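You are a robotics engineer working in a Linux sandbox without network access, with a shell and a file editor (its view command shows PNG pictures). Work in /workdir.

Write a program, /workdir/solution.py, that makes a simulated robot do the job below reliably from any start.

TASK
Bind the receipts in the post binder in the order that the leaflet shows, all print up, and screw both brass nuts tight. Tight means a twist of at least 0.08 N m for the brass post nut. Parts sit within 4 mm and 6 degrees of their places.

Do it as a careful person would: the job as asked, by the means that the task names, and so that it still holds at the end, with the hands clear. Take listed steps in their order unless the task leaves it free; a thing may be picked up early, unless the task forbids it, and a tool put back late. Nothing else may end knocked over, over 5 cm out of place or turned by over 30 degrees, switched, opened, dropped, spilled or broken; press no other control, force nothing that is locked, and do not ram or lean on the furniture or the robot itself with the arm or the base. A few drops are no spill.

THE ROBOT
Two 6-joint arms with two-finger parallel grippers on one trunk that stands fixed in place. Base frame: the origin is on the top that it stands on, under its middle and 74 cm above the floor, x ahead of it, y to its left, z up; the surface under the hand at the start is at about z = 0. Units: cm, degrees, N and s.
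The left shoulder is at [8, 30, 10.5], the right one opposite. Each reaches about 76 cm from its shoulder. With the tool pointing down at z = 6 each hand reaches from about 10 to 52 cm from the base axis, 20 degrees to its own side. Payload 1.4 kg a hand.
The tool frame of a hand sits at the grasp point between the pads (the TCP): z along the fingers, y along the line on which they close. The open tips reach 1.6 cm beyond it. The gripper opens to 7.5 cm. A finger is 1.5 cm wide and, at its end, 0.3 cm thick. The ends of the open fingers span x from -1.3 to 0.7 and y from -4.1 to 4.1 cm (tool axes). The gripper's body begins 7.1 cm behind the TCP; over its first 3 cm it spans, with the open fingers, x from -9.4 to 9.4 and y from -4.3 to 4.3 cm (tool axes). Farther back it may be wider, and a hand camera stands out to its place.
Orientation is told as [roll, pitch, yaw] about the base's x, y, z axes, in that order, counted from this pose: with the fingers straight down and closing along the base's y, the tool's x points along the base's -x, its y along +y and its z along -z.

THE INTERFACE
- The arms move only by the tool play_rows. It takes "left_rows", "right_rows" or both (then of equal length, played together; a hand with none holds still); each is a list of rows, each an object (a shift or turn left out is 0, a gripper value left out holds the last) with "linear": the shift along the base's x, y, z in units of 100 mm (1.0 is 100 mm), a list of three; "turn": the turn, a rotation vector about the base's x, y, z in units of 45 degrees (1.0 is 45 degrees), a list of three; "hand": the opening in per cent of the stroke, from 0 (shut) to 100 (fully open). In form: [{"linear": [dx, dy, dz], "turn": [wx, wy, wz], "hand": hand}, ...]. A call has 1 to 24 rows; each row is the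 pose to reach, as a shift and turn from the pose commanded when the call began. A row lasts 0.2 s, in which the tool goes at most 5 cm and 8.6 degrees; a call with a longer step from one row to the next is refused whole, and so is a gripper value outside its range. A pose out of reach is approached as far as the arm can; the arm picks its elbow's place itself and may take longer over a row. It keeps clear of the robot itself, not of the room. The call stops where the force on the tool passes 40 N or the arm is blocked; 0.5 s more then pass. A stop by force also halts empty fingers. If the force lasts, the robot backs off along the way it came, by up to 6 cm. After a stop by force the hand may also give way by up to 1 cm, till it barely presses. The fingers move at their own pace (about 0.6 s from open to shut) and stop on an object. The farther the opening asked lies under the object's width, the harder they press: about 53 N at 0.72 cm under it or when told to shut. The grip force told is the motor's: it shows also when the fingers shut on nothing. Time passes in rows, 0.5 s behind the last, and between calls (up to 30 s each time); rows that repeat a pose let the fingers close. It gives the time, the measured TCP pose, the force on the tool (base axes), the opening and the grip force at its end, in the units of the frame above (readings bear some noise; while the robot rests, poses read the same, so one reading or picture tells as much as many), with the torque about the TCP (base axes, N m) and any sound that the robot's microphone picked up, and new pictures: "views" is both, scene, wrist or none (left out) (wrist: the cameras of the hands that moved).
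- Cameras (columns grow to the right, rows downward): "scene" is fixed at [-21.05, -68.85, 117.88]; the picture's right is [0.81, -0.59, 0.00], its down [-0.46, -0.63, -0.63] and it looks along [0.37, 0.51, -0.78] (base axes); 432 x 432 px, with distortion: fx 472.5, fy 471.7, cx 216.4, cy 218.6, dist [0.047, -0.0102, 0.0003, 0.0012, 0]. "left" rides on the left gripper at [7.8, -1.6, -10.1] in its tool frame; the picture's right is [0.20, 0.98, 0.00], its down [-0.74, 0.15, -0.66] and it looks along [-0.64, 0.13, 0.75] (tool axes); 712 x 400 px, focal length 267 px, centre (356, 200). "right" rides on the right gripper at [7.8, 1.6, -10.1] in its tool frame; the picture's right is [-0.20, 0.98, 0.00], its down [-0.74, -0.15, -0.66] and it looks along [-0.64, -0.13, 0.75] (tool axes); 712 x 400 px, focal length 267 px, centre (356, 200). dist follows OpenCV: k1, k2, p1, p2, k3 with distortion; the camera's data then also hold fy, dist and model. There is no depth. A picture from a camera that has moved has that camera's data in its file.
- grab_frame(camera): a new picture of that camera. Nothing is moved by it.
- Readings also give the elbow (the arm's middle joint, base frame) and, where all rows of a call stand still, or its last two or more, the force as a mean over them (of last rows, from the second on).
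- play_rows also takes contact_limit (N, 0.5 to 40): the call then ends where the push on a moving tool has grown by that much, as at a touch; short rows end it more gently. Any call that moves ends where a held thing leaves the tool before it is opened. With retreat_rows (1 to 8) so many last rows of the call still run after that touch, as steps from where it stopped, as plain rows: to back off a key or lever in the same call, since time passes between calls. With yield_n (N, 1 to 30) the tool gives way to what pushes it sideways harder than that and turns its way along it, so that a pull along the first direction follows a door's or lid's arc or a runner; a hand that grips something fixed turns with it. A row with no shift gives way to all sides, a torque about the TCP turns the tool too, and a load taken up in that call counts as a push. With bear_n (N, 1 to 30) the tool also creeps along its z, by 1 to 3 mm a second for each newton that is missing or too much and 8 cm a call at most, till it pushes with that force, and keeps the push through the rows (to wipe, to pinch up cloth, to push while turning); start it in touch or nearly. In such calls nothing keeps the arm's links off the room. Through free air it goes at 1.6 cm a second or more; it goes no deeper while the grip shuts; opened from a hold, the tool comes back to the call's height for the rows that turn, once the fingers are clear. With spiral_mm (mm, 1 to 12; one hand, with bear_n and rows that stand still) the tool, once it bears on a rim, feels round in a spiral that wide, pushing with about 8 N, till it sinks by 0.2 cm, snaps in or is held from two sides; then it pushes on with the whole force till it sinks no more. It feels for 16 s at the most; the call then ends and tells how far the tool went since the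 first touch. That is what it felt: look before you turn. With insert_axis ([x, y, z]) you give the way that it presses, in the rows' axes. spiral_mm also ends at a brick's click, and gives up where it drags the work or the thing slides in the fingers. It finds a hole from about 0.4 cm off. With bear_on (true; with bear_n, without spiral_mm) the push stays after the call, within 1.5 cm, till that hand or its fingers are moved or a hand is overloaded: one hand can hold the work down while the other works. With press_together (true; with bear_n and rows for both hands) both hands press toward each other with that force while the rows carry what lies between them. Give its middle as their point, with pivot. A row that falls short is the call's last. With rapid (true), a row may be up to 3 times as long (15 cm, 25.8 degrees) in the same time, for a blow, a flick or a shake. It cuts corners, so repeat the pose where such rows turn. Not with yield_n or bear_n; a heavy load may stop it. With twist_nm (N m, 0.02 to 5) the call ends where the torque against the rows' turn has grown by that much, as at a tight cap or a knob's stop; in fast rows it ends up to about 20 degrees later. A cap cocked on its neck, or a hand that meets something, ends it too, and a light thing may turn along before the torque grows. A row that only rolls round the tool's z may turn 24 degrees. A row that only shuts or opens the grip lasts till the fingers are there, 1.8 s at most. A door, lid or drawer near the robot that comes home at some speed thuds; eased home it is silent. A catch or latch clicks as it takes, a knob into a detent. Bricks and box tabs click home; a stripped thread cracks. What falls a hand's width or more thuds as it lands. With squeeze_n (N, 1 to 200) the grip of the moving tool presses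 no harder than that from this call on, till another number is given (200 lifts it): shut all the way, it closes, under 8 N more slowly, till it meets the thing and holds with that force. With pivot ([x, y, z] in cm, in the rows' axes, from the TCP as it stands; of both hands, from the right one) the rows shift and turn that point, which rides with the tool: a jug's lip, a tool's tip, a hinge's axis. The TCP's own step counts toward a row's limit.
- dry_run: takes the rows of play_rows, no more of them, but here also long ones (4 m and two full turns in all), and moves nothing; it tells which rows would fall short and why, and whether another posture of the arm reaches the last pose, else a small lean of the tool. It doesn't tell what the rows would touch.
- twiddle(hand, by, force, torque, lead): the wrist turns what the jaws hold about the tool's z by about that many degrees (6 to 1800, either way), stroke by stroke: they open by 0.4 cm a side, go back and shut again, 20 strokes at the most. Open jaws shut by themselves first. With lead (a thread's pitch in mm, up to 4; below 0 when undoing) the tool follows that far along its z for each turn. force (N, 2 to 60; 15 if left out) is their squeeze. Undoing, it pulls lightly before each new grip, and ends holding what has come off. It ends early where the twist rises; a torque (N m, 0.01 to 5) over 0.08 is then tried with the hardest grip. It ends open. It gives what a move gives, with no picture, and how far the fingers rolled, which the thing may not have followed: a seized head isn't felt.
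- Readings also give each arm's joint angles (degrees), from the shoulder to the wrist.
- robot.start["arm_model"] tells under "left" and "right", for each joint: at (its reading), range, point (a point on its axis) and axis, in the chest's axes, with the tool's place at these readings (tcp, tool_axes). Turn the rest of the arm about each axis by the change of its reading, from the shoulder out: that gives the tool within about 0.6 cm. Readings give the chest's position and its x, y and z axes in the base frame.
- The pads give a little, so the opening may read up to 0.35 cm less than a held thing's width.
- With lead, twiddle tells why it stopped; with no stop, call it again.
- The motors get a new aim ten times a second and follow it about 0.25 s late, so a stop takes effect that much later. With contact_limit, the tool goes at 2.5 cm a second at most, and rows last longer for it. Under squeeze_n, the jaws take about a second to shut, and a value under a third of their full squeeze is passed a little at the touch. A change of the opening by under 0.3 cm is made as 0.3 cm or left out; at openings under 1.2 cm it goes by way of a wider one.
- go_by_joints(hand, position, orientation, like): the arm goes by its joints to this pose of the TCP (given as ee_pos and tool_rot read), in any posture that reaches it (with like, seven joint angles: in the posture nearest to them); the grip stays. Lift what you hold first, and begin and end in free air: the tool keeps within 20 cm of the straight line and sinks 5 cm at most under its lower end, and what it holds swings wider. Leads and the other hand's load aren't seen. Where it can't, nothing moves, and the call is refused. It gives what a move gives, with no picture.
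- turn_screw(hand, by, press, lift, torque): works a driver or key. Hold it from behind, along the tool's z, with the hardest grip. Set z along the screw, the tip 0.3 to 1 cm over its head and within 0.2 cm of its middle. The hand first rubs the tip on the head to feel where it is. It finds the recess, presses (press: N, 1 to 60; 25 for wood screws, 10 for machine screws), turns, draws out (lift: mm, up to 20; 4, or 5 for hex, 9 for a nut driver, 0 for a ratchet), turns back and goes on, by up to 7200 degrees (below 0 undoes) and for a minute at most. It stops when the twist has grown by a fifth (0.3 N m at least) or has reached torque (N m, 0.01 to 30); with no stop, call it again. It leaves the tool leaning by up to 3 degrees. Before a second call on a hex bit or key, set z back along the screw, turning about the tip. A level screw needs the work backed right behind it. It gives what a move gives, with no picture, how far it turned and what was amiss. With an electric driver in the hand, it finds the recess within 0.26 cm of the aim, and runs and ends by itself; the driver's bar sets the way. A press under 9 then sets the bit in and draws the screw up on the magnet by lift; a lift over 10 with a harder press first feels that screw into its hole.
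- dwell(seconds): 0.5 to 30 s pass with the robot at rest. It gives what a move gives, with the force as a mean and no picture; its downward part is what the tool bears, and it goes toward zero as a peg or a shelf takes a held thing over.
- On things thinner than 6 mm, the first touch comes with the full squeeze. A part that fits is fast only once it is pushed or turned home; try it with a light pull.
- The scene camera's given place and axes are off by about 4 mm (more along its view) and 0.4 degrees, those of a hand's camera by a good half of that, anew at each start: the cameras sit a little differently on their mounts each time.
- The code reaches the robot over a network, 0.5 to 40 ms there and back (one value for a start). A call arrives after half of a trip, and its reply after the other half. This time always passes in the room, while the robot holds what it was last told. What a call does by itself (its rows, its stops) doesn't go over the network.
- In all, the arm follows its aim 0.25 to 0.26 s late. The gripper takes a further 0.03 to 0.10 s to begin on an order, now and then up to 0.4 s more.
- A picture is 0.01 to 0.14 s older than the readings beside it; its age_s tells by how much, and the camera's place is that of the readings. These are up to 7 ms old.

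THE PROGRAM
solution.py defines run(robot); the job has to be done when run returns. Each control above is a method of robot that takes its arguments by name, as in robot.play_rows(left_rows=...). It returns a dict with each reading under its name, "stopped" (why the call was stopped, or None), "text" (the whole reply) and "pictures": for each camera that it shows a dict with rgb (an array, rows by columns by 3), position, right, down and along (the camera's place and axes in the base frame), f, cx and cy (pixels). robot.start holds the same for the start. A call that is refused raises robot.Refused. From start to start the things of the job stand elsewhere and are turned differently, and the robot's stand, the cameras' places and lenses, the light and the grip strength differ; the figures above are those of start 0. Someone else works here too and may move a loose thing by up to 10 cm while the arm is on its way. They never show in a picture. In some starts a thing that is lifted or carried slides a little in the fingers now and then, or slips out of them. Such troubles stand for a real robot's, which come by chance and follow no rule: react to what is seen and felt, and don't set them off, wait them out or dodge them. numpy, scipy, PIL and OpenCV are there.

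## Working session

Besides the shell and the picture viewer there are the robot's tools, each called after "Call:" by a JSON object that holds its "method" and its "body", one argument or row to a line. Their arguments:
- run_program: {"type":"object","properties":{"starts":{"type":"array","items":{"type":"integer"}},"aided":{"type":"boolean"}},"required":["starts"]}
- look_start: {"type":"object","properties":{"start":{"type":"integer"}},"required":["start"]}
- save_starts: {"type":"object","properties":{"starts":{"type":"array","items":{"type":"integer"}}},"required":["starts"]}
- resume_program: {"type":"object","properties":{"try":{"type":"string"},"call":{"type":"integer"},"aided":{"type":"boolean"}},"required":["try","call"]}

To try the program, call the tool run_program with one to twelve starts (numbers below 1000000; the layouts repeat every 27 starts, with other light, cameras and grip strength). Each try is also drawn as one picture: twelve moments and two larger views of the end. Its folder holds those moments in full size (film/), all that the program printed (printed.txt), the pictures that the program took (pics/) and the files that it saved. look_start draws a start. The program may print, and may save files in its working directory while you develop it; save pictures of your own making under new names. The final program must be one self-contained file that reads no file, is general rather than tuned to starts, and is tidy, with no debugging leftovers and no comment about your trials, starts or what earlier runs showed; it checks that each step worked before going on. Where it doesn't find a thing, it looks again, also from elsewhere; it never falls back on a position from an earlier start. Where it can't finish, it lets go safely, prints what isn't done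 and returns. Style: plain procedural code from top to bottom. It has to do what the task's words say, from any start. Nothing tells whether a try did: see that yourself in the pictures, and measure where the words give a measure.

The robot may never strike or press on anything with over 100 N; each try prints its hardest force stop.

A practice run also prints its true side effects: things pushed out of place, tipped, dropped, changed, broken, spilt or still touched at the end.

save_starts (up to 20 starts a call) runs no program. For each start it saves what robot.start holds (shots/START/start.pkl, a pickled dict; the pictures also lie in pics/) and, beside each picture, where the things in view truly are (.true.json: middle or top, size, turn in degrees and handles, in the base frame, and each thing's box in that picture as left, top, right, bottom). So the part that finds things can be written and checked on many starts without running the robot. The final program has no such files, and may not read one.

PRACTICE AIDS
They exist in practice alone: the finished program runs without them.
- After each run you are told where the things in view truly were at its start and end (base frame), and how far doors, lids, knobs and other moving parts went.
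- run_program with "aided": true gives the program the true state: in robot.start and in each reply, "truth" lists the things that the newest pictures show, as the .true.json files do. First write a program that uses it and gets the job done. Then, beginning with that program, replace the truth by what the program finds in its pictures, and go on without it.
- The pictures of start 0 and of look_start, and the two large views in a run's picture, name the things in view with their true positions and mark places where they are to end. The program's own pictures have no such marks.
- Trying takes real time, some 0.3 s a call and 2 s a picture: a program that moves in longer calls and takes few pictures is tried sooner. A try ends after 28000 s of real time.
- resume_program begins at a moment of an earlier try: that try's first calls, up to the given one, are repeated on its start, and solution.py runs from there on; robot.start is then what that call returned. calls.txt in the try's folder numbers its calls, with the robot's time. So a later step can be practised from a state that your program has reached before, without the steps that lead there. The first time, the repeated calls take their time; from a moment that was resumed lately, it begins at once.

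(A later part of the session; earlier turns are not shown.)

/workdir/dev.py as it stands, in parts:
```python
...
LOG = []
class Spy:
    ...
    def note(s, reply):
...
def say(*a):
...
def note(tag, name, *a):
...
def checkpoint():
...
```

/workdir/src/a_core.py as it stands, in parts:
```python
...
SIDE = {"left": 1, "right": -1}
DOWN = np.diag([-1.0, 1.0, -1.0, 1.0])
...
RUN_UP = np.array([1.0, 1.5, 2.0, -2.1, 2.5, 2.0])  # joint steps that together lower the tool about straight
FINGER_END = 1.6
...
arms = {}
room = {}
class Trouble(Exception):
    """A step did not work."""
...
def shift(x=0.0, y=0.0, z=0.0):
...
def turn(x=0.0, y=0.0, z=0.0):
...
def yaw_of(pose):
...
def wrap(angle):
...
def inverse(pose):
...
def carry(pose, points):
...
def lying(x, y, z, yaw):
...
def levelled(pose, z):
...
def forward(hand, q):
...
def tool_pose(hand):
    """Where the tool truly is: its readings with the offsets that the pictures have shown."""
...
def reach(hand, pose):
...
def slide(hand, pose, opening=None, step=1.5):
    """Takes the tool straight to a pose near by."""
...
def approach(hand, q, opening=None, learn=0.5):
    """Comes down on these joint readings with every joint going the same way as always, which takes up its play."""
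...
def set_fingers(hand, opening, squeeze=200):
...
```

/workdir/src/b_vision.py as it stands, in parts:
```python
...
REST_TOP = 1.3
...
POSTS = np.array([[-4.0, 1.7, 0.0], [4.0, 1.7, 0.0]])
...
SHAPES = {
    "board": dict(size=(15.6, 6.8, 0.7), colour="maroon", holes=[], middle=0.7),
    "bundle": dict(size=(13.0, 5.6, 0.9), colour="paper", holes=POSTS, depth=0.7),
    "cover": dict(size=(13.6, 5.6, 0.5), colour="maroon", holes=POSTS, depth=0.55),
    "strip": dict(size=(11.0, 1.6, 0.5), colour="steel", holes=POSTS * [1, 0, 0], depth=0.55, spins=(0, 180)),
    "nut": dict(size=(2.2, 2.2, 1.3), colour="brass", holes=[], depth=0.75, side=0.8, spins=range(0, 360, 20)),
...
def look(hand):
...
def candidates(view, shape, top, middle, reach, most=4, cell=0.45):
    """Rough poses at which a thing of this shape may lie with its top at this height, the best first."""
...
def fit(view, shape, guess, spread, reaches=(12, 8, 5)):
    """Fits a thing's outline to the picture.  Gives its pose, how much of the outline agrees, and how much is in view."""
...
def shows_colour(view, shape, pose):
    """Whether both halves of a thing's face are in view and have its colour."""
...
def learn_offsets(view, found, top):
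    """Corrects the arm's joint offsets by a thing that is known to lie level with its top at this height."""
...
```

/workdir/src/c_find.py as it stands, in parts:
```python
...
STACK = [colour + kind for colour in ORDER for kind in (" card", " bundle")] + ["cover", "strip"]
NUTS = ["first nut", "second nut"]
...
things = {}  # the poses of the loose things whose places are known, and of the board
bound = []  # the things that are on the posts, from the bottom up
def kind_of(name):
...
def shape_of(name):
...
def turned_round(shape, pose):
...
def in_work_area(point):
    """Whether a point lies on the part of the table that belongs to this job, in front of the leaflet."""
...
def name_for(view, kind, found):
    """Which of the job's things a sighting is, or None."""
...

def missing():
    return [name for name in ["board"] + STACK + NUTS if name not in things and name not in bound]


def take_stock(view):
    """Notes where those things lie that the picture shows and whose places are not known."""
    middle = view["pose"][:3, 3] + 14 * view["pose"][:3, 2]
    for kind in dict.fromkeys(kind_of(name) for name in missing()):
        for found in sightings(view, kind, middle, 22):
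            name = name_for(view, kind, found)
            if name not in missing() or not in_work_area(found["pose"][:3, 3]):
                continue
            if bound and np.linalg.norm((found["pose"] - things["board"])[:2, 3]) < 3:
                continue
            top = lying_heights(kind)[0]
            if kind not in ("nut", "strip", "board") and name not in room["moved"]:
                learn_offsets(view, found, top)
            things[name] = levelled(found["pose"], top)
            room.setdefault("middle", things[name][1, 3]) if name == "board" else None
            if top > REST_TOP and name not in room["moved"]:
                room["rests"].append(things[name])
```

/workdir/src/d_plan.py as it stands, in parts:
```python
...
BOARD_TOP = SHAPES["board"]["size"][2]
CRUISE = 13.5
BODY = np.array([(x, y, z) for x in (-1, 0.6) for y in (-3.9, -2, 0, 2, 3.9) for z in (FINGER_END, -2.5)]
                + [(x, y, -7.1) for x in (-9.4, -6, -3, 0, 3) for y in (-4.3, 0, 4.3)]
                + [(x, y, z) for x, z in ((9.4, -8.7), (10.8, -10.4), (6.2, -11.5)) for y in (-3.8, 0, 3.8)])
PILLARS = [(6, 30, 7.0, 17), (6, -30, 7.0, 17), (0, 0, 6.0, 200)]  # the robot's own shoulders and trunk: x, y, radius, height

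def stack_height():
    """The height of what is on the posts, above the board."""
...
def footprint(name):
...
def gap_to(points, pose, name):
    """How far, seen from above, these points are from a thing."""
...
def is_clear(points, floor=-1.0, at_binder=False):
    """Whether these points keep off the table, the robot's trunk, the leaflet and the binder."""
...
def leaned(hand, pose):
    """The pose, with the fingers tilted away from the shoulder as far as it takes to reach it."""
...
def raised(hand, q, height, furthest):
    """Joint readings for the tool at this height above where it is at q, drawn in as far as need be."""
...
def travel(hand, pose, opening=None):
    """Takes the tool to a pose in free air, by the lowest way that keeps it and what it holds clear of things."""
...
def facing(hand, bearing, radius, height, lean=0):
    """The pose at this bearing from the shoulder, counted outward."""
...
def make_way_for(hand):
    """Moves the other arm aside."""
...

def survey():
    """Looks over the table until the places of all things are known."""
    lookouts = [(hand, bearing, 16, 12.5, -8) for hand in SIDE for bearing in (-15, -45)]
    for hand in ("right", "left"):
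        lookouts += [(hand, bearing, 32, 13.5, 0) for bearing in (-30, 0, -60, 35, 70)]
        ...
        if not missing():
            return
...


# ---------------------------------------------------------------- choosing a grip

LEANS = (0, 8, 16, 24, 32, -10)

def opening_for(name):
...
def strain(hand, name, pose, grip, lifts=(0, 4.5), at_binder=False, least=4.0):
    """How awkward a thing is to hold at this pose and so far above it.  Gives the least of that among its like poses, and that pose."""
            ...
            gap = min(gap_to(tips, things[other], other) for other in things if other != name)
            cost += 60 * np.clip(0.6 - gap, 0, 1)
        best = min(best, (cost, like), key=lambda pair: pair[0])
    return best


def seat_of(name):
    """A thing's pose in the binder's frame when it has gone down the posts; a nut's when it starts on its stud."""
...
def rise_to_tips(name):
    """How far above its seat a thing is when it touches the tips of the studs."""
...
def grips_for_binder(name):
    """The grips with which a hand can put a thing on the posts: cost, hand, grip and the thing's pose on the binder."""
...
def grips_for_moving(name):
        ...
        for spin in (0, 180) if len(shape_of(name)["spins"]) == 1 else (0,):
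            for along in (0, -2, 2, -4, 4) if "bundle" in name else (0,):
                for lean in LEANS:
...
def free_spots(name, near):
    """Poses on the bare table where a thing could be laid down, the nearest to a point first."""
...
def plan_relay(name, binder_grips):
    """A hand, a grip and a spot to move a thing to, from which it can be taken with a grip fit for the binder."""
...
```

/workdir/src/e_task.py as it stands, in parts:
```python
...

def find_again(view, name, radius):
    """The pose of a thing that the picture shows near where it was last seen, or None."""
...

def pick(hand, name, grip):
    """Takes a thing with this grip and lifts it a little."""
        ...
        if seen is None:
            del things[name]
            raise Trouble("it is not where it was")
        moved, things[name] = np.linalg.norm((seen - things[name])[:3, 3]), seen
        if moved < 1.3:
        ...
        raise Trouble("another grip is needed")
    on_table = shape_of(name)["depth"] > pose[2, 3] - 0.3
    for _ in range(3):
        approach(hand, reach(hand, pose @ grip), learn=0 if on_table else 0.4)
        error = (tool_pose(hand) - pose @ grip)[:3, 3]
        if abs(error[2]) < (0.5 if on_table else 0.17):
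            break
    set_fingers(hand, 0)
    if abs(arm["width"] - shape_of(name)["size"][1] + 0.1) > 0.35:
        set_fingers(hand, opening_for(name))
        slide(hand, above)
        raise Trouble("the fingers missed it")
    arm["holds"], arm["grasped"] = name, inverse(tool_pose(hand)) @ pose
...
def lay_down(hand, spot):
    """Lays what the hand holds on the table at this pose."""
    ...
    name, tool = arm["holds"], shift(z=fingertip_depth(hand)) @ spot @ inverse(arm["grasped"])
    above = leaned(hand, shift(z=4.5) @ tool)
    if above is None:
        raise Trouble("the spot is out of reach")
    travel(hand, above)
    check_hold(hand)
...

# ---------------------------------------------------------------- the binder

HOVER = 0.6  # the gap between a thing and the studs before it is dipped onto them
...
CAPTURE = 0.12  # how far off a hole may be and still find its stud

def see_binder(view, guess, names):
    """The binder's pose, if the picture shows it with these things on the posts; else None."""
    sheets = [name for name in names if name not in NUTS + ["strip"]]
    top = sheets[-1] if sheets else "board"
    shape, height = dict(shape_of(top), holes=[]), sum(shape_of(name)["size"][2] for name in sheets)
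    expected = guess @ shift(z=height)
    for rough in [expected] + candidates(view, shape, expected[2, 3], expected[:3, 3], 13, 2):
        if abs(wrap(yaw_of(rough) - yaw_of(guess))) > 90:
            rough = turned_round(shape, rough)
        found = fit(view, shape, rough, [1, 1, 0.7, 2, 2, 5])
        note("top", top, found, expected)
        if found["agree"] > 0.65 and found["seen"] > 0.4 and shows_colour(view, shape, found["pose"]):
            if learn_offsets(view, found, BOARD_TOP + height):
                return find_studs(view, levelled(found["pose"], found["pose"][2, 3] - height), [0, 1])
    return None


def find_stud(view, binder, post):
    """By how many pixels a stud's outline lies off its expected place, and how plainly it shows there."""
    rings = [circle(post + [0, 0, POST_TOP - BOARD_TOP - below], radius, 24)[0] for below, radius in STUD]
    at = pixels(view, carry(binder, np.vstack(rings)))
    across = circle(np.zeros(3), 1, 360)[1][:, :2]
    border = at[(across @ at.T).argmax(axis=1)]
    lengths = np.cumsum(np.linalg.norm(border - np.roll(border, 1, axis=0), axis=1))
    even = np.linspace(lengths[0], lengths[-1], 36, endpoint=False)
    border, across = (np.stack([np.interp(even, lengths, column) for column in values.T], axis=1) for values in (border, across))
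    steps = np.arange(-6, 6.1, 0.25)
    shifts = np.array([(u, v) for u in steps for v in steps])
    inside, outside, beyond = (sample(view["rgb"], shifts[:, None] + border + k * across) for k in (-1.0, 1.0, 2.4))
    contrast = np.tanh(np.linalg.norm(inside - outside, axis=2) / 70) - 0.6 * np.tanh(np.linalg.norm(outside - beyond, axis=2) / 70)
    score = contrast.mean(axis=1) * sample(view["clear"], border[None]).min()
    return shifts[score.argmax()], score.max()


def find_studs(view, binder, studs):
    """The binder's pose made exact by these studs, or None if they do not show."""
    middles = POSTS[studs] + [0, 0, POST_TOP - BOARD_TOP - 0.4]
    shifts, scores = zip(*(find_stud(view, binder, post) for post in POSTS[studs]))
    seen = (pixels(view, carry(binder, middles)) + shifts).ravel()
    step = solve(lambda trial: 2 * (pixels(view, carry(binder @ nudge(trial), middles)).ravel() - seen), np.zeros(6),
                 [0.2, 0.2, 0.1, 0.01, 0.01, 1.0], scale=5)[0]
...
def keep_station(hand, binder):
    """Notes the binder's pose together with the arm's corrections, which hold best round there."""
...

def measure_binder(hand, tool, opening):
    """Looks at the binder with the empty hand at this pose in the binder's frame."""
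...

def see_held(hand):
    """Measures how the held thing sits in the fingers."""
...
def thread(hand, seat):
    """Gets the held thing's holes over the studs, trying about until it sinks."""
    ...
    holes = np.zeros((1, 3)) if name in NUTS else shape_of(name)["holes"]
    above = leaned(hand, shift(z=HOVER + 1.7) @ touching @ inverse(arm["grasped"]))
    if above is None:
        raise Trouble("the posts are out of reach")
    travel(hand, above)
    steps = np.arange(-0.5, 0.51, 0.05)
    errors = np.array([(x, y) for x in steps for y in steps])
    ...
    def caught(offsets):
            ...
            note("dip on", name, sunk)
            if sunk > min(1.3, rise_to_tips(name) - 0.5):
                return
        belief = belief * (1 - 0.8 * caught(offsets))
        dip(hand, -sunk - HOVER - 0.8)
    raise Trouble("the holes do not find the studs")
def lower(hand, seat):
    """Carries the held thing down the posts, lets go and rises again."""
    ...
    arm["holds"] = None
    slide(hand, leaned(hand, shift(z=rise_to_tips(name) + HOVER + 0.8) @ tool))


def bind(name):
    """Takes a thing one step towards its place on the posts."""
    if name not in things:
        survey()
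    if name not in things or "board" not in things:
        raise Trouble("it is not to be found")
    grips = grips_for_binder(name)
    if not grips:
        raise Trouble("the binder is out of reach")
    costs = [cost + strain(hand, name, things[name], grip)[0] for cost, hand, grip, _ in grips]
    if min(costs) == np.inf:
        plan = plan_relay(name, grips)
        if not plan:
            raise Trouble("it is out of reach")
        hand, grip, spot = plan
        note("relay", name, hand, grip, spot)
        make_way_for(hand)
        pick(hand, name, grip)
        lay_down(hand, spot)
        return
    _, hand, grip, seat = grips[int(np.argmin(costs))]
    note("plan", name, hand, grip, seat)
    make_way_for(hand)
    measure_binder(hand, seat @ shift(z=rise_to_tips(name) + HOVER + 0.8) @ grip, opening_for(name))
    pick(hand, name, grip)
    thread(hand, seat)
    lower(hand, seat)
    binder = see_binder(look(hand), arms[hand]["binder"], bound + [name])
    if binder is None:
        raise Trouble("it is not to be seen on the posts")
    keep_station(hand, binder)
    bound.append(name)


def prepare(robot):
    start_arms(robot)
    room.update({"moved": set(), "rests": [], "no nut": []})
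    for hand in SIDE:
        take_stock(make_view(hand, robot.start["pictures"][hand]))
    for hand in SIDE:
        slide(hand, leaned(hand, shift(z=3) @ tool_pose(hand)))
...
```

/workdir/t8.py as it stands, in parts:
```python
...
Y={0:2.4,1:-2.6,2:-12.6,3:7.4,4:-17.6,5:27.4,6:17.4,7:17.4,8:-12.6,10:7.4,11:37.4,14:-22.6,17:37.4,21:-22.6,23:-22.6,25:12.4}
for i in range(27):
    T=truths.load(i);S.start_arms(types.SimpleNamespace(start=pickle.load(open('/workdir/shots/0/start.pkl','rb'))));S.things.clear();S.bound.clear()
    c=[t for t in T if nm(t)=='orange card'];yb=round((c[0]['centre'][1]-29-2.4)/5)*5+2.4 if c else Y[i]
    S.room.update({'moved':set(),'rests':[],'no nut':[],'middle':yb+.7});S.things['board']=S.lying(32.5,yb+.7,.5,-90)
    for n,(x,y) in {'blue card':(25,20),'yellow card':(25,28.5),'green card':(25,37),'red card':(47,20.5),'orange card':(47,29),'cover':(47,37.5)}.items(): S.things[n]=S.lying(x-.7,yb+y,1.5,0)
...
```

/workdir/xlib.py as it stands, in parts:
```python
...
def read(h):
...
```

View /workdir/v/a.png

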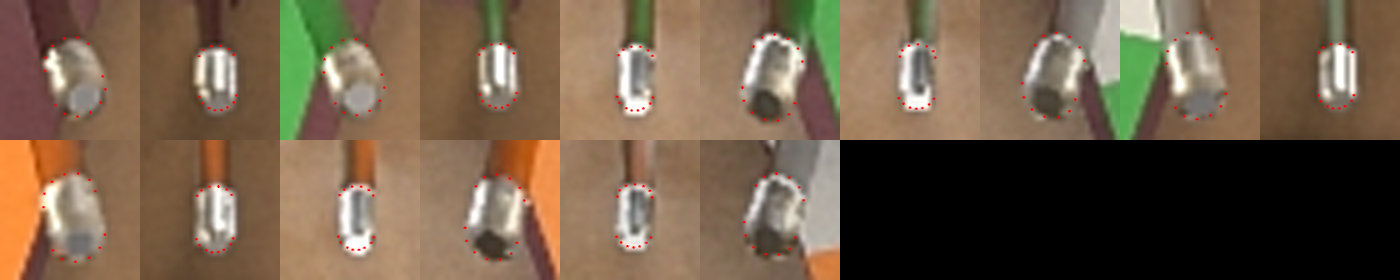

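```bash
cd /workdir; python3 - <<'E'
s=open('src/c_find.py').read()
s=s.replace('''view["pose"][:3, 3] + 14 * view["pose"][:3, 2]''','''view["pose"][:3, 3] + 22 * view["pose"][:3, 2]''').replace('middle, 22)','middle, 26)')
s=s.replace('''            room.setdefault("middle", things[name][1, 3]) if name == "board" else None
            if top > REST_TOP and name not in room["moved"]:
''','''            if name == "board":
                room.setdefault("middle", things[name][1, 3])
            elif top > REST_TOP and name not in room["moved"]:
''')
s=s.replace('''def missing():''','''def lose(name, place):
    things.pop(name, None)
    room["lost at"][name] = place[:2, 3]


def missing():''')
open('src/c_find.py','w').write(s)

s=open('src/d_plan.py').read()
i=s.index('def survey');j=s.index('# ---------------------------------------------------------------- choosing')
s=s[:i]+'''def likely_place(name):
    """Where to look first: where a thing was lost, else on its side of the binder."""
    aside = 0 if name in ("board", "strip") else -24 if kind_of(name) in ("bundle", "nut") else 28
    return room["lost at"].get(name, np.array([36, room.get("middle", 0) + aside]))


def survey(wanted):
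    """Looks over the table, from the most promising places first, until it is known where these things are."""
    lookouts = [(hand, bearing, 16, 12.5, -8) for hand in SIDE for bearing in (-80, -45, -15, 25, 60, 90)]
    lookouts += [(hand, bearing, 32, 13.5, 0) for hand in SIDE for bearing in (-60, -30, 0, 35, 70)]
    lookouts += [(hand, bearing, 39, 13.5, 10) for hand in SIDE for bearing in (-75, -45, -15, 15, 45)]
    sights = {lookout: facing(*lookout[:2], lookout[2] + 8, 0)[:3, 3] for lookout in lookouts}
    visited = []

    def dullness(lookout):
        near = min(np.linalg.norm(sights[lookout][:2] - likely_place(name)) for name in missing() if name in wanted)
        return near + sum(max(22 - np.linalg.norm(sights[lookout] - sights[other]), 0) for other in visited) + 0.2 * lookout[2]

    while set(wanted) & set(missing()):
        open_to = [one for one in lookouts if one not in visited and in_work_area(sights[one]) and ("middle" in room or one[1] <= 0 and one[2] < 20)]
        if not open_to:
            return
        visited.append(min(open_to, key=dullness))
        hand = visited[-1][0]
        make_way_for(hand)
        travel(hand, leaned(hand, facing(*visited[-1])), opening=0)
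        take_stock(look(hand))


'''+s[j:]
s=s.replace('LEANS = (0, 8, 16, 24, 32, -10)','LEANS = (0, 8, 16, 24, 32, -10, -20)')
s=s.replace('(6, 30, 7.0, 17), (6, -30, 7.0, 17)','(6, 30, 7.4, 17), (6, -30, 7.4, 17)')
s=s.replace('''for along in (0, -2, 2, -4, 4) if "bundle" in name else (0,):''','''for along in (0,) if name in NUTS else (0, -1.4, 1.4) + (-4.7, 4.7) * (name != "strip"):''')
s=s.replace('''            cost += 60 * np.clip(0.6 - gap, 0, 1)
''','''            cost += 60 * np.clip(0.6 - gap, 0, 1)
            cost += 12 * sum(hand == other and np.abs(tool - tools[0]).max() < 0.12 * 1 for other, tool in [])
''').replace('''            cost += 12 * sum(hand == other and np.abs(tool - tools[0]).max() < 0.12 * 1 for other, tool in [])
''','''            cost += 10 * sum(failed[:2] == (name, hand) and np.allclose(failed[2], grip) for failed in room["failed"])
''')
open('src/d_plan.py','w').write(s)

s=open('src/e_task.py').read()
i=s.index('def pick(hand');j=s.index('    on_table = ')
s=s[:i]+'''def close_in(hand, name, tool_for):
    """Goes over a thing and looks until its pose is known from right above.  tool_for() gives the tool's pose on it."""
    for count in range(4):
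        above = over(hand, tool_for(), 4.5)
        if count == 0:
            travel(hand, ahead_of(hand, above), opening_for(name))
        approach(hand, reach(hand, above), learn=0.7)
        seen = find_again(look(hand), name, 8)
        if seen is None:
            travel(hand, forward(hand, raised(hand, arms[hand]["q"], CRUISE, 40) + arms[hand]["offset"]))
            seen = find_again(look(hand), name, 14)
        if seen is None:
            lose(name, things[name])
            raise Trouble("it is not where it was")
        moved, things[name] = np.linalg.norm((seen - things[name])[:3, 3]), seen
        if moved < 1.3:
            return tool_for()
        travel(hand, ahead_of(hand, over(hand, tool_for(), 4.5)))
    raise Trouble("its place is not clear")


def pick(hand, name, grip):
    """Takes a thing with this grip and lifts it a little."""
    arm = arms[hand]

    def tool_for():
        cost, pose = strain(hand, name, things[name], grip, least=1.5)
        if cost == np.inf:
            raise Trouble("another grip is needed")
        return pose @ grip

    room["trying"] = (name, hand, grip)
    tool = close_in(hand, name, tool_for)
    pose = tool @ inverse(grip)
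'''+s[j:]
s=s.replace('''        approach(hand, reach(hand, pose @ grip), learn=0 if on_table else 0.4)
        error = (tool_pose(hand) - pose @ grip)[:3, 3]
        if abs(error[2]) < (0.5 if on_table else 0.17):
''','''        approach(hand, reach(hand, tool), learn=0 if on_table else 0.4)
        if abs((tool_pose(hand) - tool)[2, 3]) < (0.5 if on_table else 0.17):
''')
s=s.replace('''        set_fingers(hand, opening_for(name))
        slide(hand, above)
        raise Trouble("the fingers missed it")''','''        raise Trouble("the fingers missed it")''')
s=s.replace('''    del things[name]
    slide(hand, leaned(hand, shift(z=4.5) @ pose @ grip))
''','''    lose(name, pose)
    slide(hand, over(hand, tool, 4.5))
''')
s=s.replace('''    above = leaned(hand, shift(z=4.5) @ tool)
    if above is None:
        raise Trouble("the spot is out of reach")
''','''    above = over(hand, tool, 4.5)
''')
s=s.replace('''def find_again(''','''def over(hand, tool, height):
    """The pose so far above this one, leaning if it has to."""
    pose = leaned(hand, shift(z=height) @ tool)
    if pose is None:
        raise Trouble("a pose is out of reach")
    return pose


def ahead_of(hand, pose):
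    """The pose a little higher from which the approach to this one begins."""
    return forward(hand, reach(hand, pose) - RUN_UP * [0, 1, 1, 0, 0, 0] + arms[hand]["offset"])


def find_again(''')
s=s.replace('''# ---------------------------------------------------------------- the binder
''','''def drag(name):
    """Draws a thing that lies too far off for a grip nearer, with the shut fingers on its top."""
    hand = min(SIDE, key=lambda side: np.linalg.norm(things[name][:2, 3] - [6, 30 * SIDE[side]]))

    def bearing():
        return np.degrees(np.arctan2(things[name][1, 3] - 30 * SIDE[hand], things[name][0, 3] - 6))

    def tool_for():
        pressing = lying(*things[name][:3, 3], bearing()) @ shift(-1.6, 0, FINGER_END) @ DOWN
        return shift(z=-3) @ over(hand, pressing, 3)

    make_way_for(hand)
    tool = close_in(hand, name, tool_for)
    pose, pulls = things[name], []
    for length in (7, 9, 11, 13):
        for aside in (0, -20, 20, -40, 40):
            way = -length * turn(z=bearing() + aside)[:3, 0]
            swept = np.vstack([carry(shift(*way * part) @ pose, footprint(name)) for part in (0.3, 0.6, 1)])
            gap = min(gap_to(swept, things[other], other) for other in things if other != name)
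            radius = np.linalg.norm(pose[:2, 3] + way[:2] - [6, 30 * SIDE[hand]])
            pulls.append((max(radius - 47, 0) + 4 * max(1.8 - gap, 0) + 0.1 * length + 99 * (not is_clear(swept)), way))
    way = min(pulls, key=lambda pull: pull[0])[1]
    note("drag", name, tool, way)
    set_fingers(hand, 0)
    slide(hand, shift(z=-1.2) @ tool, step=0.8)
    slide(hand, shift(*way) @ shift(z=-1.2) @ tool, step=0.7)
    slide(hand, over(hand, shift(*way) @ tool, 4.5))
    things[name] = shift(*way) @ pose


# ---------------------------------------------------------------- the binder
''')
i=s.index('def see_binder');j=s.index('def find_stud(')
s=s[:i]+'''def see_binder(view, guess, names):
    """The binder's pose, if the picture shows it with these things on the posts; else None."""
    sheets = [name for name in names if name not in NUTS + ["strip"]]
    top = sheets[-1] if sheets else "board"
    shape, height = dict(shape_of(top), holes=[]), sum(shape_of(name)["size"][2] for name in sheets)
    expected = guess @ shift(z=height)
    for rough in [expected] + candidates(view, shape, expected[2, 3], expected[:3, 3], 13, 2):
        if abs(wrap(yaw_of(rough) - yaw_of(guess))) > 90:
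            rough = turned_round(shape, rough)
        found = fit(view, shape, rough, [1, 1, 0.7, 2, 2, 5])
        note("top", top, found, expected)
        if found["agree"] < 0.6 or found["seen"] < 0.4 or not shows_colour(view, shape, found["pose"]):
            continue
        if "bundle" in top and name_for(view, "bundle", found) not in (top, None) or not learn_offsets(view, found, BOARD_TOP + height):
            continue
        binder = levelled(found["pose"], found["pose"][2, 3] - height)
        bare = [number for number, name in enumerate(NUTS) if name not in names]
        if bare:
            binder = find_studs(view, binder, bare)
        if binder is not None and "strip" in names:
            expected_strip = binder @ shift(0, 1.7, height + 0.5)
            found = fit(view, dict(SHAPES["strip"], holes=[]), expected_strip, [0.1, 0.1, 0.1, 1, 1, 1], (3,))
            note("top", "strip", found, expected_strip)
            if found["agree"] < 0.4:
                continue
        if binder is not None and (not set(NUTS) & set(names) or see_nut(view, binder, names[-1]) is not None):
            return binder
    return None


def see_nut(view, binder, name):
    """The pose of a nut on its post, or None if the picture shows none there."""
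    post = binder @ shift(*POSTS[NUTS.index(name)])
    heights = np.linspace(stack_height() + 1.3, seat_of(name)[2, 3] + 0.4, 4)
    found = max((fit(view, SHAPES["nut"], post @ shift(z=z), [0.08, 0.08, 0.3, 1, 1, 0.1], (3,)) for z in heights), key=lambda one: one["agree"])
    note("top", name, found, post)
    return found["pose"] if found["agree"] > 0.6 else None


'''+s[j:]
i=s.index('def measure_binder');j=s.index('def see_held')
s=s[:i]+'''def measure_binder(hand, tool, opening, names):
    """Looks at the binder with the empty hand at this pose in the binder's frame.  None unless it bears just these things."""
    arm = arms[hand]
    arm.update(arm.get("station", {}))
    binder, lift = arm.get("binder", things["board"]), 0 if "binder" in arm else 2.0
    for _ in range(4):
        pose = over(hand, binder @ tool, lift)
        travel(hand, ahead_of(hand, pose), opening)
        approach(hand, reach(hand, pose))
        view = look(hand)
        seen = see_binder(view, binder, names)
        if seen is None and lift > 2:
            return None
        if seen is None:
            lift += 3
            continue
        keep_station(hand, seen)
        if lift == 0 and np.linalg.norm((seen - binder)[:3, 3]) < 1.0:
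            return view
        binder, lift = seen, 0
    return None


'''+s[j:]
s=s.replace('''    above = leaned(hand, shift(z=HOVER + 1.7) @ touching @ inverse(arm["grasped"]))
    if above is None:
        raise Trouble("the posts are out of reach")
    travel(hand, above)
''','''    travel(hand, over(hand, touching @ inverse(arm["grasped"]), HOVER + 1.7))
''')
s=s.replace('''            if sunk > min(1.3, rise_to_tips(name) - 0.5):
                return
        belief = belief * (1 - 0.8 * caught(offsets))
''','''            if sunk > min(1.4, rise_to_tips(name) - 0.5):
                return
            belief = belief * (0.1 + (np.linalg.norm(errors - offsets.mean(axis=0), axis=1) < CAPTURE + 0.06))
        belief = belief * (1 - 0.7 * caught(offsets))
''')
s=s.replace('''    slide(hand, leaned(hand, shift(z=rise_to_tips(name) + HOVER + 0.8) @ tool))
''','''    slide(hand, over(hand, tool, rise_to_tips(name) + HOVER + 0.8))
''')
i=s.index('def bind(name)');j=s.index('def prepare')
s=s[:i]+'''def bind(name):
    """Takes a thing one step towards its place on the posts."""
    if name not in things:
        survey([name])
    if name not in things:
        raise Trouble("it is not to be found")
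    grips = grips_for_binder(name)
    if not grips:
        raise Trouble("the binder is out of reach")
    costs = [cost + strain(hand, name, things[name], grip)[0] for cost, hand, grip, _ in grips]
    if min(costs) == np.inf:
        plan = plan_relay(name, grips)
        if not plan:
            drag(name)
            return
        hand, grip, spot = plan
        note("relay", name, hand, grip, spot)
        make_way_for(hand)
        pick(hand, name, grip)
        lay_down(hand, spot)
        return
    _, hand, grip, seat = grips[int(np.argmin(costs))]
    note("plan", name, hand, grip, seat)
    make_way_for(hand)
    viewpoint = seat @ shift(z=rise_to_tips(name) + HOVER + 0.8) @ grip
    if measure_binder(hand, viewpoint, opening_for(name), bound) is None:
        raise Trouble("the binder is not to be seen")
    pick(hand, name, grip)
    thread(hand, seat)
    lower(hand, seat)
    binder = see_binder(look(hand), arms[hand]["binder"], bound + [name])
    if binder is not None:
        keep_station(hand, binder)
    elif measure_binder(hand, viewpoint, opening_for(name), bound + [name]) is None:
        raise Trouble("it is not to be seen on the posts")
    bound.append(name)


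def recover():
    """After trouble: lays down what a hand still holds, and lifts the hands clear."""
    room["failed"].append(room.pop("trying", (None,) * 3))
    for hand, arm in arms.items():
        name = arm["holds"]
        if name is not None and abs(arm["width"] - shape_of(name)["size"][1]) > 0.7:
            lose(name, tool_pose(hand))
            arm["holds"] = name = None
        if name is None and arm["width"] > 0.5:
            set_fingers(hand, min(arm["width"] + 1.7, 7.4))
        at_posts = not is_clear(carry(tool_pose(hand), BODY) - [0, 0, 1], floor=-2)
        slide(hand, over(hand, tool_pose(hand), max((12 if at_posts else 7) - tool_pose(hand)[2, 3], 0)))
        if name is not None:
            grip = inverse(arm["grasped"])
            for spot in free_spots(name, np.array([25, 20 * SIDE[hand]])):
                cost, pose = strain(hand, name, spot, grip, least=10)
                if cost < 15:
                    lay_down(hand, pose)
                    break


'''+s[j:]
s=s.replace('''"no nut": []})''','''"no nut": [], "lost at": {}, "failed": []})''')
open('src/e_task.py','w').write(s)
E
cat > r1.py <<'E'
def run(robot):
    t0 = time.time(); prepare(Spy(robot)); survey(['board']); survey(missing()); say('surveyed', len(LOG), missing(), '%.0f s' % (time.time() - t0), 'cpu %.0f' % time.process_time())
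    for name in STACK + NUTS[:1]:
        for _ in range(6):
            checkpoint()
            try: bind(name)
            except Trouble as e:
                say('TROUBLE', name, e); recover()
            if name in bound: break
        else: break
    checkpoint(); say('end %.0f s' % (time.time() - t0), 'cpu %.0f' % time.process_time(), len(bound))
E
sed -i "s/^for i in range(27):/Y.update({1:-2.6,4:-12.6,9:2.4,12:-2.6,13:2.4,15:-7.6,16:-7.6,18:2.4,19:-2.6,20:-7.6,22:7.4,24:2.4,26:7.4,10:2.4,3:7.4})\nfor i in range(27):/; s/;yb=round.*/;yb=Y[i]/; s/'no nut':\[\],/'no nut':[],'failed':[],/; s/yb+.7,.5,-90/yb+.7,.7,-90/" t8.py; python3 t8.py | grep -E "NONE|!"; ./mk r1.py
```

```text
0 2 Ln0 Rn0>RF16 Ln8 Rn0>RF16 Ln8 NONE Ln8 Ln8 Ln0 Rn0>RF16 Ln8 Rn24 Rn16 Rn8 1s
4 -13 NONE RF8 Ln24 Rn-10 RF0 RF0 Ln24 RF0 RF0 RF0 Ln24 Rn0 Rn16 Rn0 1s
5 27 Ln0 RF32>Ln0 Ln8 Ln0 Ln0 Ln8 Ln8 LF0 Ln0 Ln0 Ln24 Ln0 NONE Rn16>Ln0 3s
10 2 Ln8 Rn0>RF16 Ln8 Ln8 Ln0 RF16 Ln8 RF16 Ln0>Ln0 Rn8>RF16 Ln8 Ln8 Ln8 NONE 1s
11 37 Ln0 LF0 Ln32>Ln0 Ln0 Ln0 NONE Ln8 Ln-20 Ln0 Ln0 NONE Ln0 Ln8 Ln16 1s
12 -3 NONE RF8 Ln8 RF8 Ln8 RF8 Ln8 RF8 Ln-10>RF8 Rn0>RF8 Ln8 Ln16 Rn16 Rn0 2s
15 -8 Ln0>RF0 RF0 Ln16 Rn0>RF0 Ln16 RF0 Ln16 RF0 Ln0>RF0 Rn0>RF0 Ln16 Rn16 NONE Rn32 2s
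16 -8 NONE RF0 Ln16 Rn0>RF0 RF16 RF0 Ln16 RF0 Ln0>RF0 Rn16>RF0 Ln16 Rn16 Rn8 Rn0 2s
18 2 Ln0 Rn0>RF16 Ln8 Rn0>RF16 Ln-10>RF8 RF16 Ln8 Ln8 Ln-10>Ln8 Ln24 Ln8 NONE Ln0 Rn8 2s
24 2 NONE RF16 Ln8 Rn0>RF16 Ln-20>RF8 RF16 Ln8 Rn0>Ln0 Ln-20@2>Ln8 RF16 Ln8 NONE Rn16 Rn8 2s
```

Call:
{"method": "run_program", "body": {
  "starts": [0,2,5,11,23,24],
  "aided": true
}}

```text
start 0: the program ran to its end; ended at 678 s after 344 calls; force stops 0; side effects: none; picture: runs/017_start0/film.png
truly, at the start (base frame, cm): green tab card middle [24.2, 39.5, 1.4], turned 9.0 degrees; green banded receipt bundle middle [39.1, -38.7, 0.5], turned 35.0 degrees; orange tab card middle [47.6, 31.4, 1.4], turned -11.0 degrees; orange banded receipt bundle middle [22.5, -25.1, 0.5], turned 23.0 degrees; blue tab card middle [26.8, 22.5, 1.4], turned 9.0 degrees; blue banded receipt bundle middle [61.9, -27.4, 0.5], turned 103.0 degrees; red tab card middle [46.0, 23.0, 1.4], turned -11.0 degrees; red banded receipt bundle middle [17.6, 0.3, 0.5], turned -56.0 degrees; yellow tab card middle [25.5, 31.0, 1.4], turned 9.0 degrees; yellow banded receipt bundle middle [41.6, -14.4, 0.5], turned 10.0 degrees; binder front cover middle [48.5, 40.0, 1.6], turned -11.0 degrees; steel clamp strip middle [49.0, -3.0, 1.6], turned -117.0 degrees; brass post nut middle [45.6, -24.4, 0.7], turned -151.0 degrees; brass post nut middle [37.8, -26.4, 0.7], turned -145.0 degrees; card rest middle [46.9, 31.6, 0.7], turned -101.0 degrees; card rest middle [24.8, 30.9, 0.7], turned -81.0 degrees
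truly, at the end (base frame, cm): green tab card middle [32.4, 2.5, 0.8], turned -90.0 degrees; green banded receipt bundle middle [32.4, 3.1, 1.3], turned -90.0 degrees; orange tab card middle [32.4, 2.5, 1.9], turned -90.0 degrees; orange banded receipt bundle middle [32.4, 3.1, 2.4], turned -90.0 degrees; blue tab card middle [32.4, 2.5, 3.0], turned -90.0 degrees; blue banded receipt bundle middle [59.0, -27.4, 0.5], turned 107.0 degrees; red tab card middle [46.0, 23.0, 1.4], turned -11.0 degrees; red banded receipt bundle middle [17.6, 0.3, 0.5], turned -56.0 degrees; yellow tab card middle [25.5, 31.0, 1.4], turned 9.0 degrees; yellow banded receipt bundle middle [41.6, -14.4, 0.5], turned 10.0 degrees; binder front cover middle [48.5, 40.0, 1.6], turned -11.0 degrees; steel clamp strip middle [49.0, -3.0, 1.6], turned -117.0 degrees; brass post nut middle [45.6, -24.4, 0.7], turned -151.0 degrees; brass post nut middle [37.8, -26.4, 0.7], turned -145.0 degrees; small black stamp middle [23.0, 51.5, 2.9], turned -83.0 degrees; small orange stamp middle [23.0, 58.5, 2.9], turned -90.0 degrees

start 2: the program ran to its end; ended at 160 s after 94 calls; force stops 0; side effects: none; picture: runs/017_start2/film.png
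truly, at the start (base frame, cm): green tab card middle [20.1, 23.1, 1.4], turned 29.0 degrees; green banded receipt bundle middle [42.7, -39.0, 0.5], turned 3.0 degrees; orange tab card middle [46.0, 10.5, 1.4], turned -1.0 degrees; orange banded receipt bundle middle [18.0, -45.5, 0.5], turned 64.0 degrees; blue banded receipt bundle middle [45.1, -54.8, 0.5], turned -67.0 degrees; red tab card middle [45.9, 1.9, 1.4], turned -1.0 degrees; red banded receipt bundle middle [24.6, -28.2, 0.5], turned 175.0 degrees; yellow tab card middle [24.3, 15.6, 1.4], turned 29.0 degrees; yellow banded receipt bundle middle [43.1, -26.6, 0.5], turned -171.0 degrees; binder front cover middle [45.4, 19.2, 1.6], turned -1.0 degrees; steel clamp strip middle [46.2, -12.7, 1.6], turned -106.0 degrees; brass post nut middle [21.9, -15.5, 0.7], turned -21.0 degrees; brass post nut middle [33.5, -53.9, 0.7], turned 148.0 degrees; small red stamp middle [30.5, 36.5, 2.9], turned -83.0 degrees; small stamp wheel middle [45.0, 40.5, 1.5], turned -70.0 degrees; small blue stamp middle [30.5, 43.5, 2.9], turned -90.0 degrees
truly, at the end (base frame, cm): green tab card middle [20.1, 23.1, 1.4], turned 29.0 degrees; green banded receipt bundle middle [42.7, -39.0, 0.5], turned 3.0 degrees; orange tab card middle [46.0, 10.5, 1.4], turned -1.0 degrees; orange banded receipt bundle middle [18.0, -45.5, 0.5], turned 64.0 degrees; blue tab card middle [28.5, 8.1, 1.4], turned 29.0 degrees; blue banded receipt bundle middle [45.1, -54.8, 0.5], turned -67.0 degrees; red tab card middle [45.9, 1.9, 1.4], turned -1.0 degrees; red banded receipt bundle middle [24.6, -28.2, 0.5], turned 175.0 degrees; yellow tab card middle [24.3, 15.6, 1.4], turned 29.0 degrees; yellow banded receipt bundle middle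 [43.1, -26.6, 0.5], turned -171.0 degrees; binder front cover middle [45.4, 19.2, 1.6], turned -1.0 degrees; steel clamp strip middle [46.2, -12.7, 1.6], turned -106.0 degrees; brass post nut middle [21.9, -15.5, 0.7], turned -21.0 degrees; brass post nut middle [33.5, -53.9, 0.7], turned 148.0 degrees; binder back board middle [32.5, -12.6, 4.1], turned -90.0 degrees; bar rest middle [46.2, -12.7, 0.7], turned -106.0 degrees

start 5: the program ran to its end; ended at 249 s after 127 calls; force stops 0; side effects: none; picture: runs/017_start5/film.png
truly, at the start (base frame, cm): green tab card middle [14.9, 61.0, 1.4], turned 23.0 degrees; green banded receipt bundle middle [48.3, -2.1, 0.5], turned -109.0 degrees; orange tab card middle [47.2, 51.8, 1.4], turned 0.0 degrees; orange banded receipt bundle middle [16.9, 11.4, 0.5], turned 12.0 degrees; blue tab card middle [21.6, 45.1, 1.4], turned 23.0 degrees; blue banded receipt bundle middle [33.4, -4.5, 0.5], turned -70.0 degrees; red tab card middle [47.2, 43.2, 1.4], turned 0.0 degrees; red banded receipt bundle middle [19.1, -10.2, 0.5], turned 140.0 degrees; yellow tab card middle [18.3, 53.1, 1.4], turned 23.0 degrees; yellow banded receipt bundle middle [42.5, 12.3, 0.5], turned 9.0 degrees; binder front cover middle [46.5, 60.4, 1.6], turned 0.0 degrees; steel clamp strip middle [40.6, 31.4, 1.6], turned -89.0 degrees; brass post nut middle [61.0, 2.0, 0.7], turned 165.0 degrees; brass post nut middle [51.4, -14.3, 0.7], turned -101.0 degrees; bar rest middle [40.6, 31.4, 0.7], turned -89.0 degrees; binder back board middle [32.5, 27.4, 4.1], turned -90.0 degrees
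truly, at the end (base frame, cm): green tab card middle [32.4, 27.2, 0.8], turned -90.0 degrees; green banded receipt bundle middle [36.0, -20.6, 0.5], turned -108.0 degrees; orange tab card middle [47.2, 51.8, 1.4], turned 0.0 degrees; orange banded receipt bundle middle [16.9, 11.4, 0.5], turned 12.0 degrees; blue banded receipt bundle middle [33.4, -4.5, 0.5], turned -70.0 degrees; red tab card middle [47.2, 43.2, 1.4], turned 0.0 degrees; red banded receipt bundle middle [19.1, -10.2, 0.5], turned 140.0 degrees; yellow tab card middle [18.3, 53.1, 1.4], turned 23.0 degrees; yellow banded receipt bundle middle [42.5, 12.3, 0.5], turned 9.0 degrees; binder front cover middle [46.5, 60.4, 1.6], turned 0.0 degrees; steel clamp strip middle [40.6, 31.4, 1.6], turned -89.0 degrees; brass post nut middle [61.0, 2.0, 0.7], turned 165.0 degrees; brass post nut middle [51.4, -14.3, 0.7], turned -101.0 degrees; blue gear middle [33.5, -33.0, 0.9], turned -90.0 degrees; black gear middle [25.5, -33.0, 1.0], turned -90.0 degrees; card rest middle [17.6, 52.8, 0.7], turned -67.0 degrees

start 11: the program ran to its end; ended at 786 s after 403 calls; force stops 0; side effects: none; picture: runs/017_start11/film.png
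truly, at the start (base frame, cm): green tab card middle [15.4, 65.0, 1.4], turned 12.0 degrees; green banded receipt bundle middle [44.4, 18.1, 0.5], turned -138.0 degrees; orange tab card middle [47.8, 64.4, 1.4], turned -9.0 degrees; orange banded receipt bundle middle [28.1, 14.7, 0.5], turned 0.0 degrees; blue tab card middle [19.1, 48.2, 1.4], turned 12.0 degrees; blue banded receipt bundle middle [59.7, -4.3, 0.5], turned 79.0 degrees; red tab card middle [46.4, 55.9, 1.4], turned -9.0 degrees; red banded receipt bundle middle [20.3, 26.8, 0.5], turned -11.0 degrees; yellow tab card middle [17.2, 56.6, 1.4], turned 12.0 degrees; yellow banded receipt bundle middle [29.5, 6.3, 0.5], turned -4.0 degrees; binder front cover middle [48.5, 73.0, 1.6], turned -9.0 degrees; steel clamp strip middle [48.2, 37.4, 1.6], turned -114.0 degrees; brass post nut middle [29.1, -6.8, 0.7], turned -178.0 degrees; brass post nut middle [43.4, -1.4, 0.7], turned -142.0 degrees; blue gear middle [33.5, -23.0, 0.9], turned -90.0 degrees; binder back board middle [32.5, 37.4, 4.1], turned -90.0 degrees
truly, at the end (base frame, cm): green tab card middle [32.5, 37.4, 0.8], turned -90.0 degrees; green banded receipt bundle middle [32.5, 38.0, 1.4], turned -90.0 degrees; orange tab card middle [47.8, 64.4, 1.4], turned -9.0 degrees; orange banded receipt bundle middle [28.1, 14.7, 0.5], turned 0.0 degrees; blue tab card middle [19.1, 48.2, 1.4], turned 12.0 degrees; blue banded receipt bundle middle [59.7, -4.3, 0.5], turned 79.0 degrees; red tab card middle [46.4, 55.9, 1.4], turned -9.0 degrees; red banded receipt bundle middle [20.3, 26.8, 0.5], turned -11.0 degrees; yellow tab card middle [17.2, 56.6, 1.4], turned 12.0 degrees; yellow banded receipt bundle middle [29.5, 6.3, 0.5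], turned -4.0 degrees; binder front cover middle [48.5, 73.0, 1.6], turned -9.0 degrees; steel clamp strip middle [48.2, 37.4, 1.6], turned -114.0 degrees; brass post nut middle [29.1, -6.8, 0.7], turned -178.0 degrees; brass post nut middle [43.4, -1.4, 0.7], turned -142.0 degrees; card rest middle [16.5, 56.4, 0.7], turned -78.0 degrees; black gear middle [25.5, -23.0, 1.0], turned -90.0 degrees

start 23: the program crashed; ended at 111 s after 39 calls; force stops 0; side effects: none; picture: runs/017_start23/film.png
truly, at the start (base frame, cm): green tab card middle [16.9, 11.6, 1.4], turned 10.0 degrees; green banded receipt bundle middle [54.0, -64.3, 0.5], turned 140.0 degrees; orange tab card middle [47.1, 2.7, 1.4], turned -1.0 degrees; orange banded receipt bundle middle [26.6, -43.5, 0.5], turned 7.0 degrees; blue tab card middle [19.9, -5.3, 1.4], turned 10.0 degrees; blue banded receipt bundle middle [35.3, -57.0, 0.5], turned -12.0 degrees; red tab card middle [46.9, -5.9, 1.4], turned -1.0 degrees; red banded receipt bundle middle [16.3, -21.5, 0.5], turned 7.0 degrees; yellow tab card middle [18.4, 3.2, 1.4], turned 10.0 degrees; yellow banded receipt bundle middle [44.4, -40.9, 0.5], turned -61.0 degrees; binder front cover middle [46.5, 11.3, 1.6], turned -1.0 degrees; steel clamp strip middle [49.3, -23.6, 1.6], turned -92.0 degrees; brass post nut middle [7.7, -53.6, 0.7], turned -84.0 degrees; brass post nut middle [46.0, -53.6, 0.7], turned -131.0 degrees; small stamp wheel middle [45.0, 30.5, 1.5], turned -70.0 degrees; small blue stamp middle [30.5, 33.5, 2.9], turned -90.0 degrees
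truly, at the end (base frame, cm): green tab card middle [16.9, 11.6, 1.4], turned 10.0 degrees; green banded receipt bundle middle [54.0, -64.3, 0.5], turned 140.0 degrees; orange tab card middle [47.1, 2.7, 1.4], turned -1.0 degrees; orange banded receipt bundle middle [26.6, -43.5, 0.5], turned 7.0 degrees; blue tab card middle [19.9, -5.3, 1.4], turned 10.0 degrees; blue banded receipt bundle middle [35.3, -57.0, 0.5], turned -12.0 degrees; red tab card middle [46.9, -5.9, 1.4], turned -1.0 degrees; red banded receipt bundle middle [16.3, -21.5, 0.5], turned 7.0 degrees; yellow tab card middle [18.4, 3.2, 1.4], turned 10.0 degrees; yellow banded receipt bundle middle [44.4, -40.9, 0.5], turned -61.0 degrees; binder front cover middle [46.5, 11.3, 1.6], turned -1.0 degrees; steel clamp strip middle [49.3, -23.6, 1.6], turned -92.0 degrees; brass post nut middle [46.0, -53.6, 0.7], turned -131.0 degrees; small green stamp middle [23.0, 40.5, 2.9], turned -97.0 degrees; small orange stamp middle [23.0, 33.5, 2.9], turned -90.0 degrees; small yellow stamp middle [30.5, 40.5, 2.9], turned -97.0 degrees
Traceback (most recent call last):
  File "solution.py", line 1345, in run
    try: bind(name)
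         ~~~~^^^^^^
  File "solution.py", line 1222, in bind
    grips = grips_for_binder(name)
  File "solution.py", line 853, in grips_for_binder
    binder = arms[hand].get("binder", things["board"])
                                      ~~~~~~^^^^^^^^^
KeyError: 'board'

start 24: the program ran to its end; ended at 211 s after 104 calls; force stops 0; side effects: none; picture: runs/017_start24/film.png
truly, at the start (base frame, cm): green tab card middle [20.6, 37.3, 1.4], turned -8.0 degrees; green banded receipt bundle middle [50.8, -19.7, 0.5], turned 172.0 degrees; orange tab card middle [47.2, 31.8, 1.4], turned 0.0 degrees; orange banded receipt bundle middle [35.9, -10.6, 0.5], turned 51.0 degrees; blue tab card middle [18.1, 20.3, 1.4], turned -8.0 degrees; blue banded receipt bundle middle [23.3, -32.3, 0.5], turned 130.0 degrees; red tab card middle [47.2, 23.2, 1.4], turned 0.0 degrees; red banded receipt bundle middle [15.1, -1.0, 0.5], turned 102.0 degrees; yellow tab card middle [19.4, 28.8, 1.4], turned -8.0 degrees; yellow banded receipt bundle middle [53.2, -32.8, 0.5], turned -162.0 degrees; binder front cover middle [46.5, 40.4, 1.6], turned 0.0 degrees; steel clamp strip middle [50.4, 10.5, 1.6], turned -82.0 degrees; brass post nut middle [19.2, -19.2, 0.7], turned 153.0 degrees; brass post nut middle [40.9, -35.7, 0.7], turned 130.0 degrees; card rest middle [46.5, 31.8, 0.7], turned -90.0 degrees; card rest middle [18.7, 28.9, 0.7], turned -98.0 degrees
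truly, at the end (base frame, cm): green tab card middle [20.6, 37.3, 1.4], turned -8.0 degrees; green banded receipt bundle middle [50.8, -19.7, 0.5], turned 172.0 degrees; orange tab card middle [47.2, 31.8, 1.4], turned 0.0 degrees; orange banded receipt bundle middle [35.9, -10.6, 0.5], turned 51.0 degrees; blue tab card middle [18.1, 20.3, 1.4], turned -8.0 degrees; blue banded receipt bundle middle [23.3, -32.3, 0.5], turned 130.0 degrees; red tab card middle [47.2, 23.2, 1.4], turned 0.0 degrees; red banded receipt bundle middle [15.1, -1.0, 0.5], turned 102.0 degrees; yellow tab card middle [19.4, 28.8, 1.4], turned -8.0 degrees; yellow banded receipt bundle middle [53.2, -32.8, 0.5], turned -162.0 degrees; binder front cover middle [46.5, 40.4, 1.6], turned 0.0 degrees; steel clamp strip middle [50.4, 10.5, 1.6], turned -82.0 degrees; brass post nut middle [19.2, -19.2, 0.7], turned 153.0 degrees; brass post nut middle [40.9, -35.7, 0.7], turned 130.0 degrees; card rest middle [18.7, 28.9, 0.7], turned -98.0 degrees; black gear middle [25.5, -53.0, 1.0], turned -90.0 degrees
```

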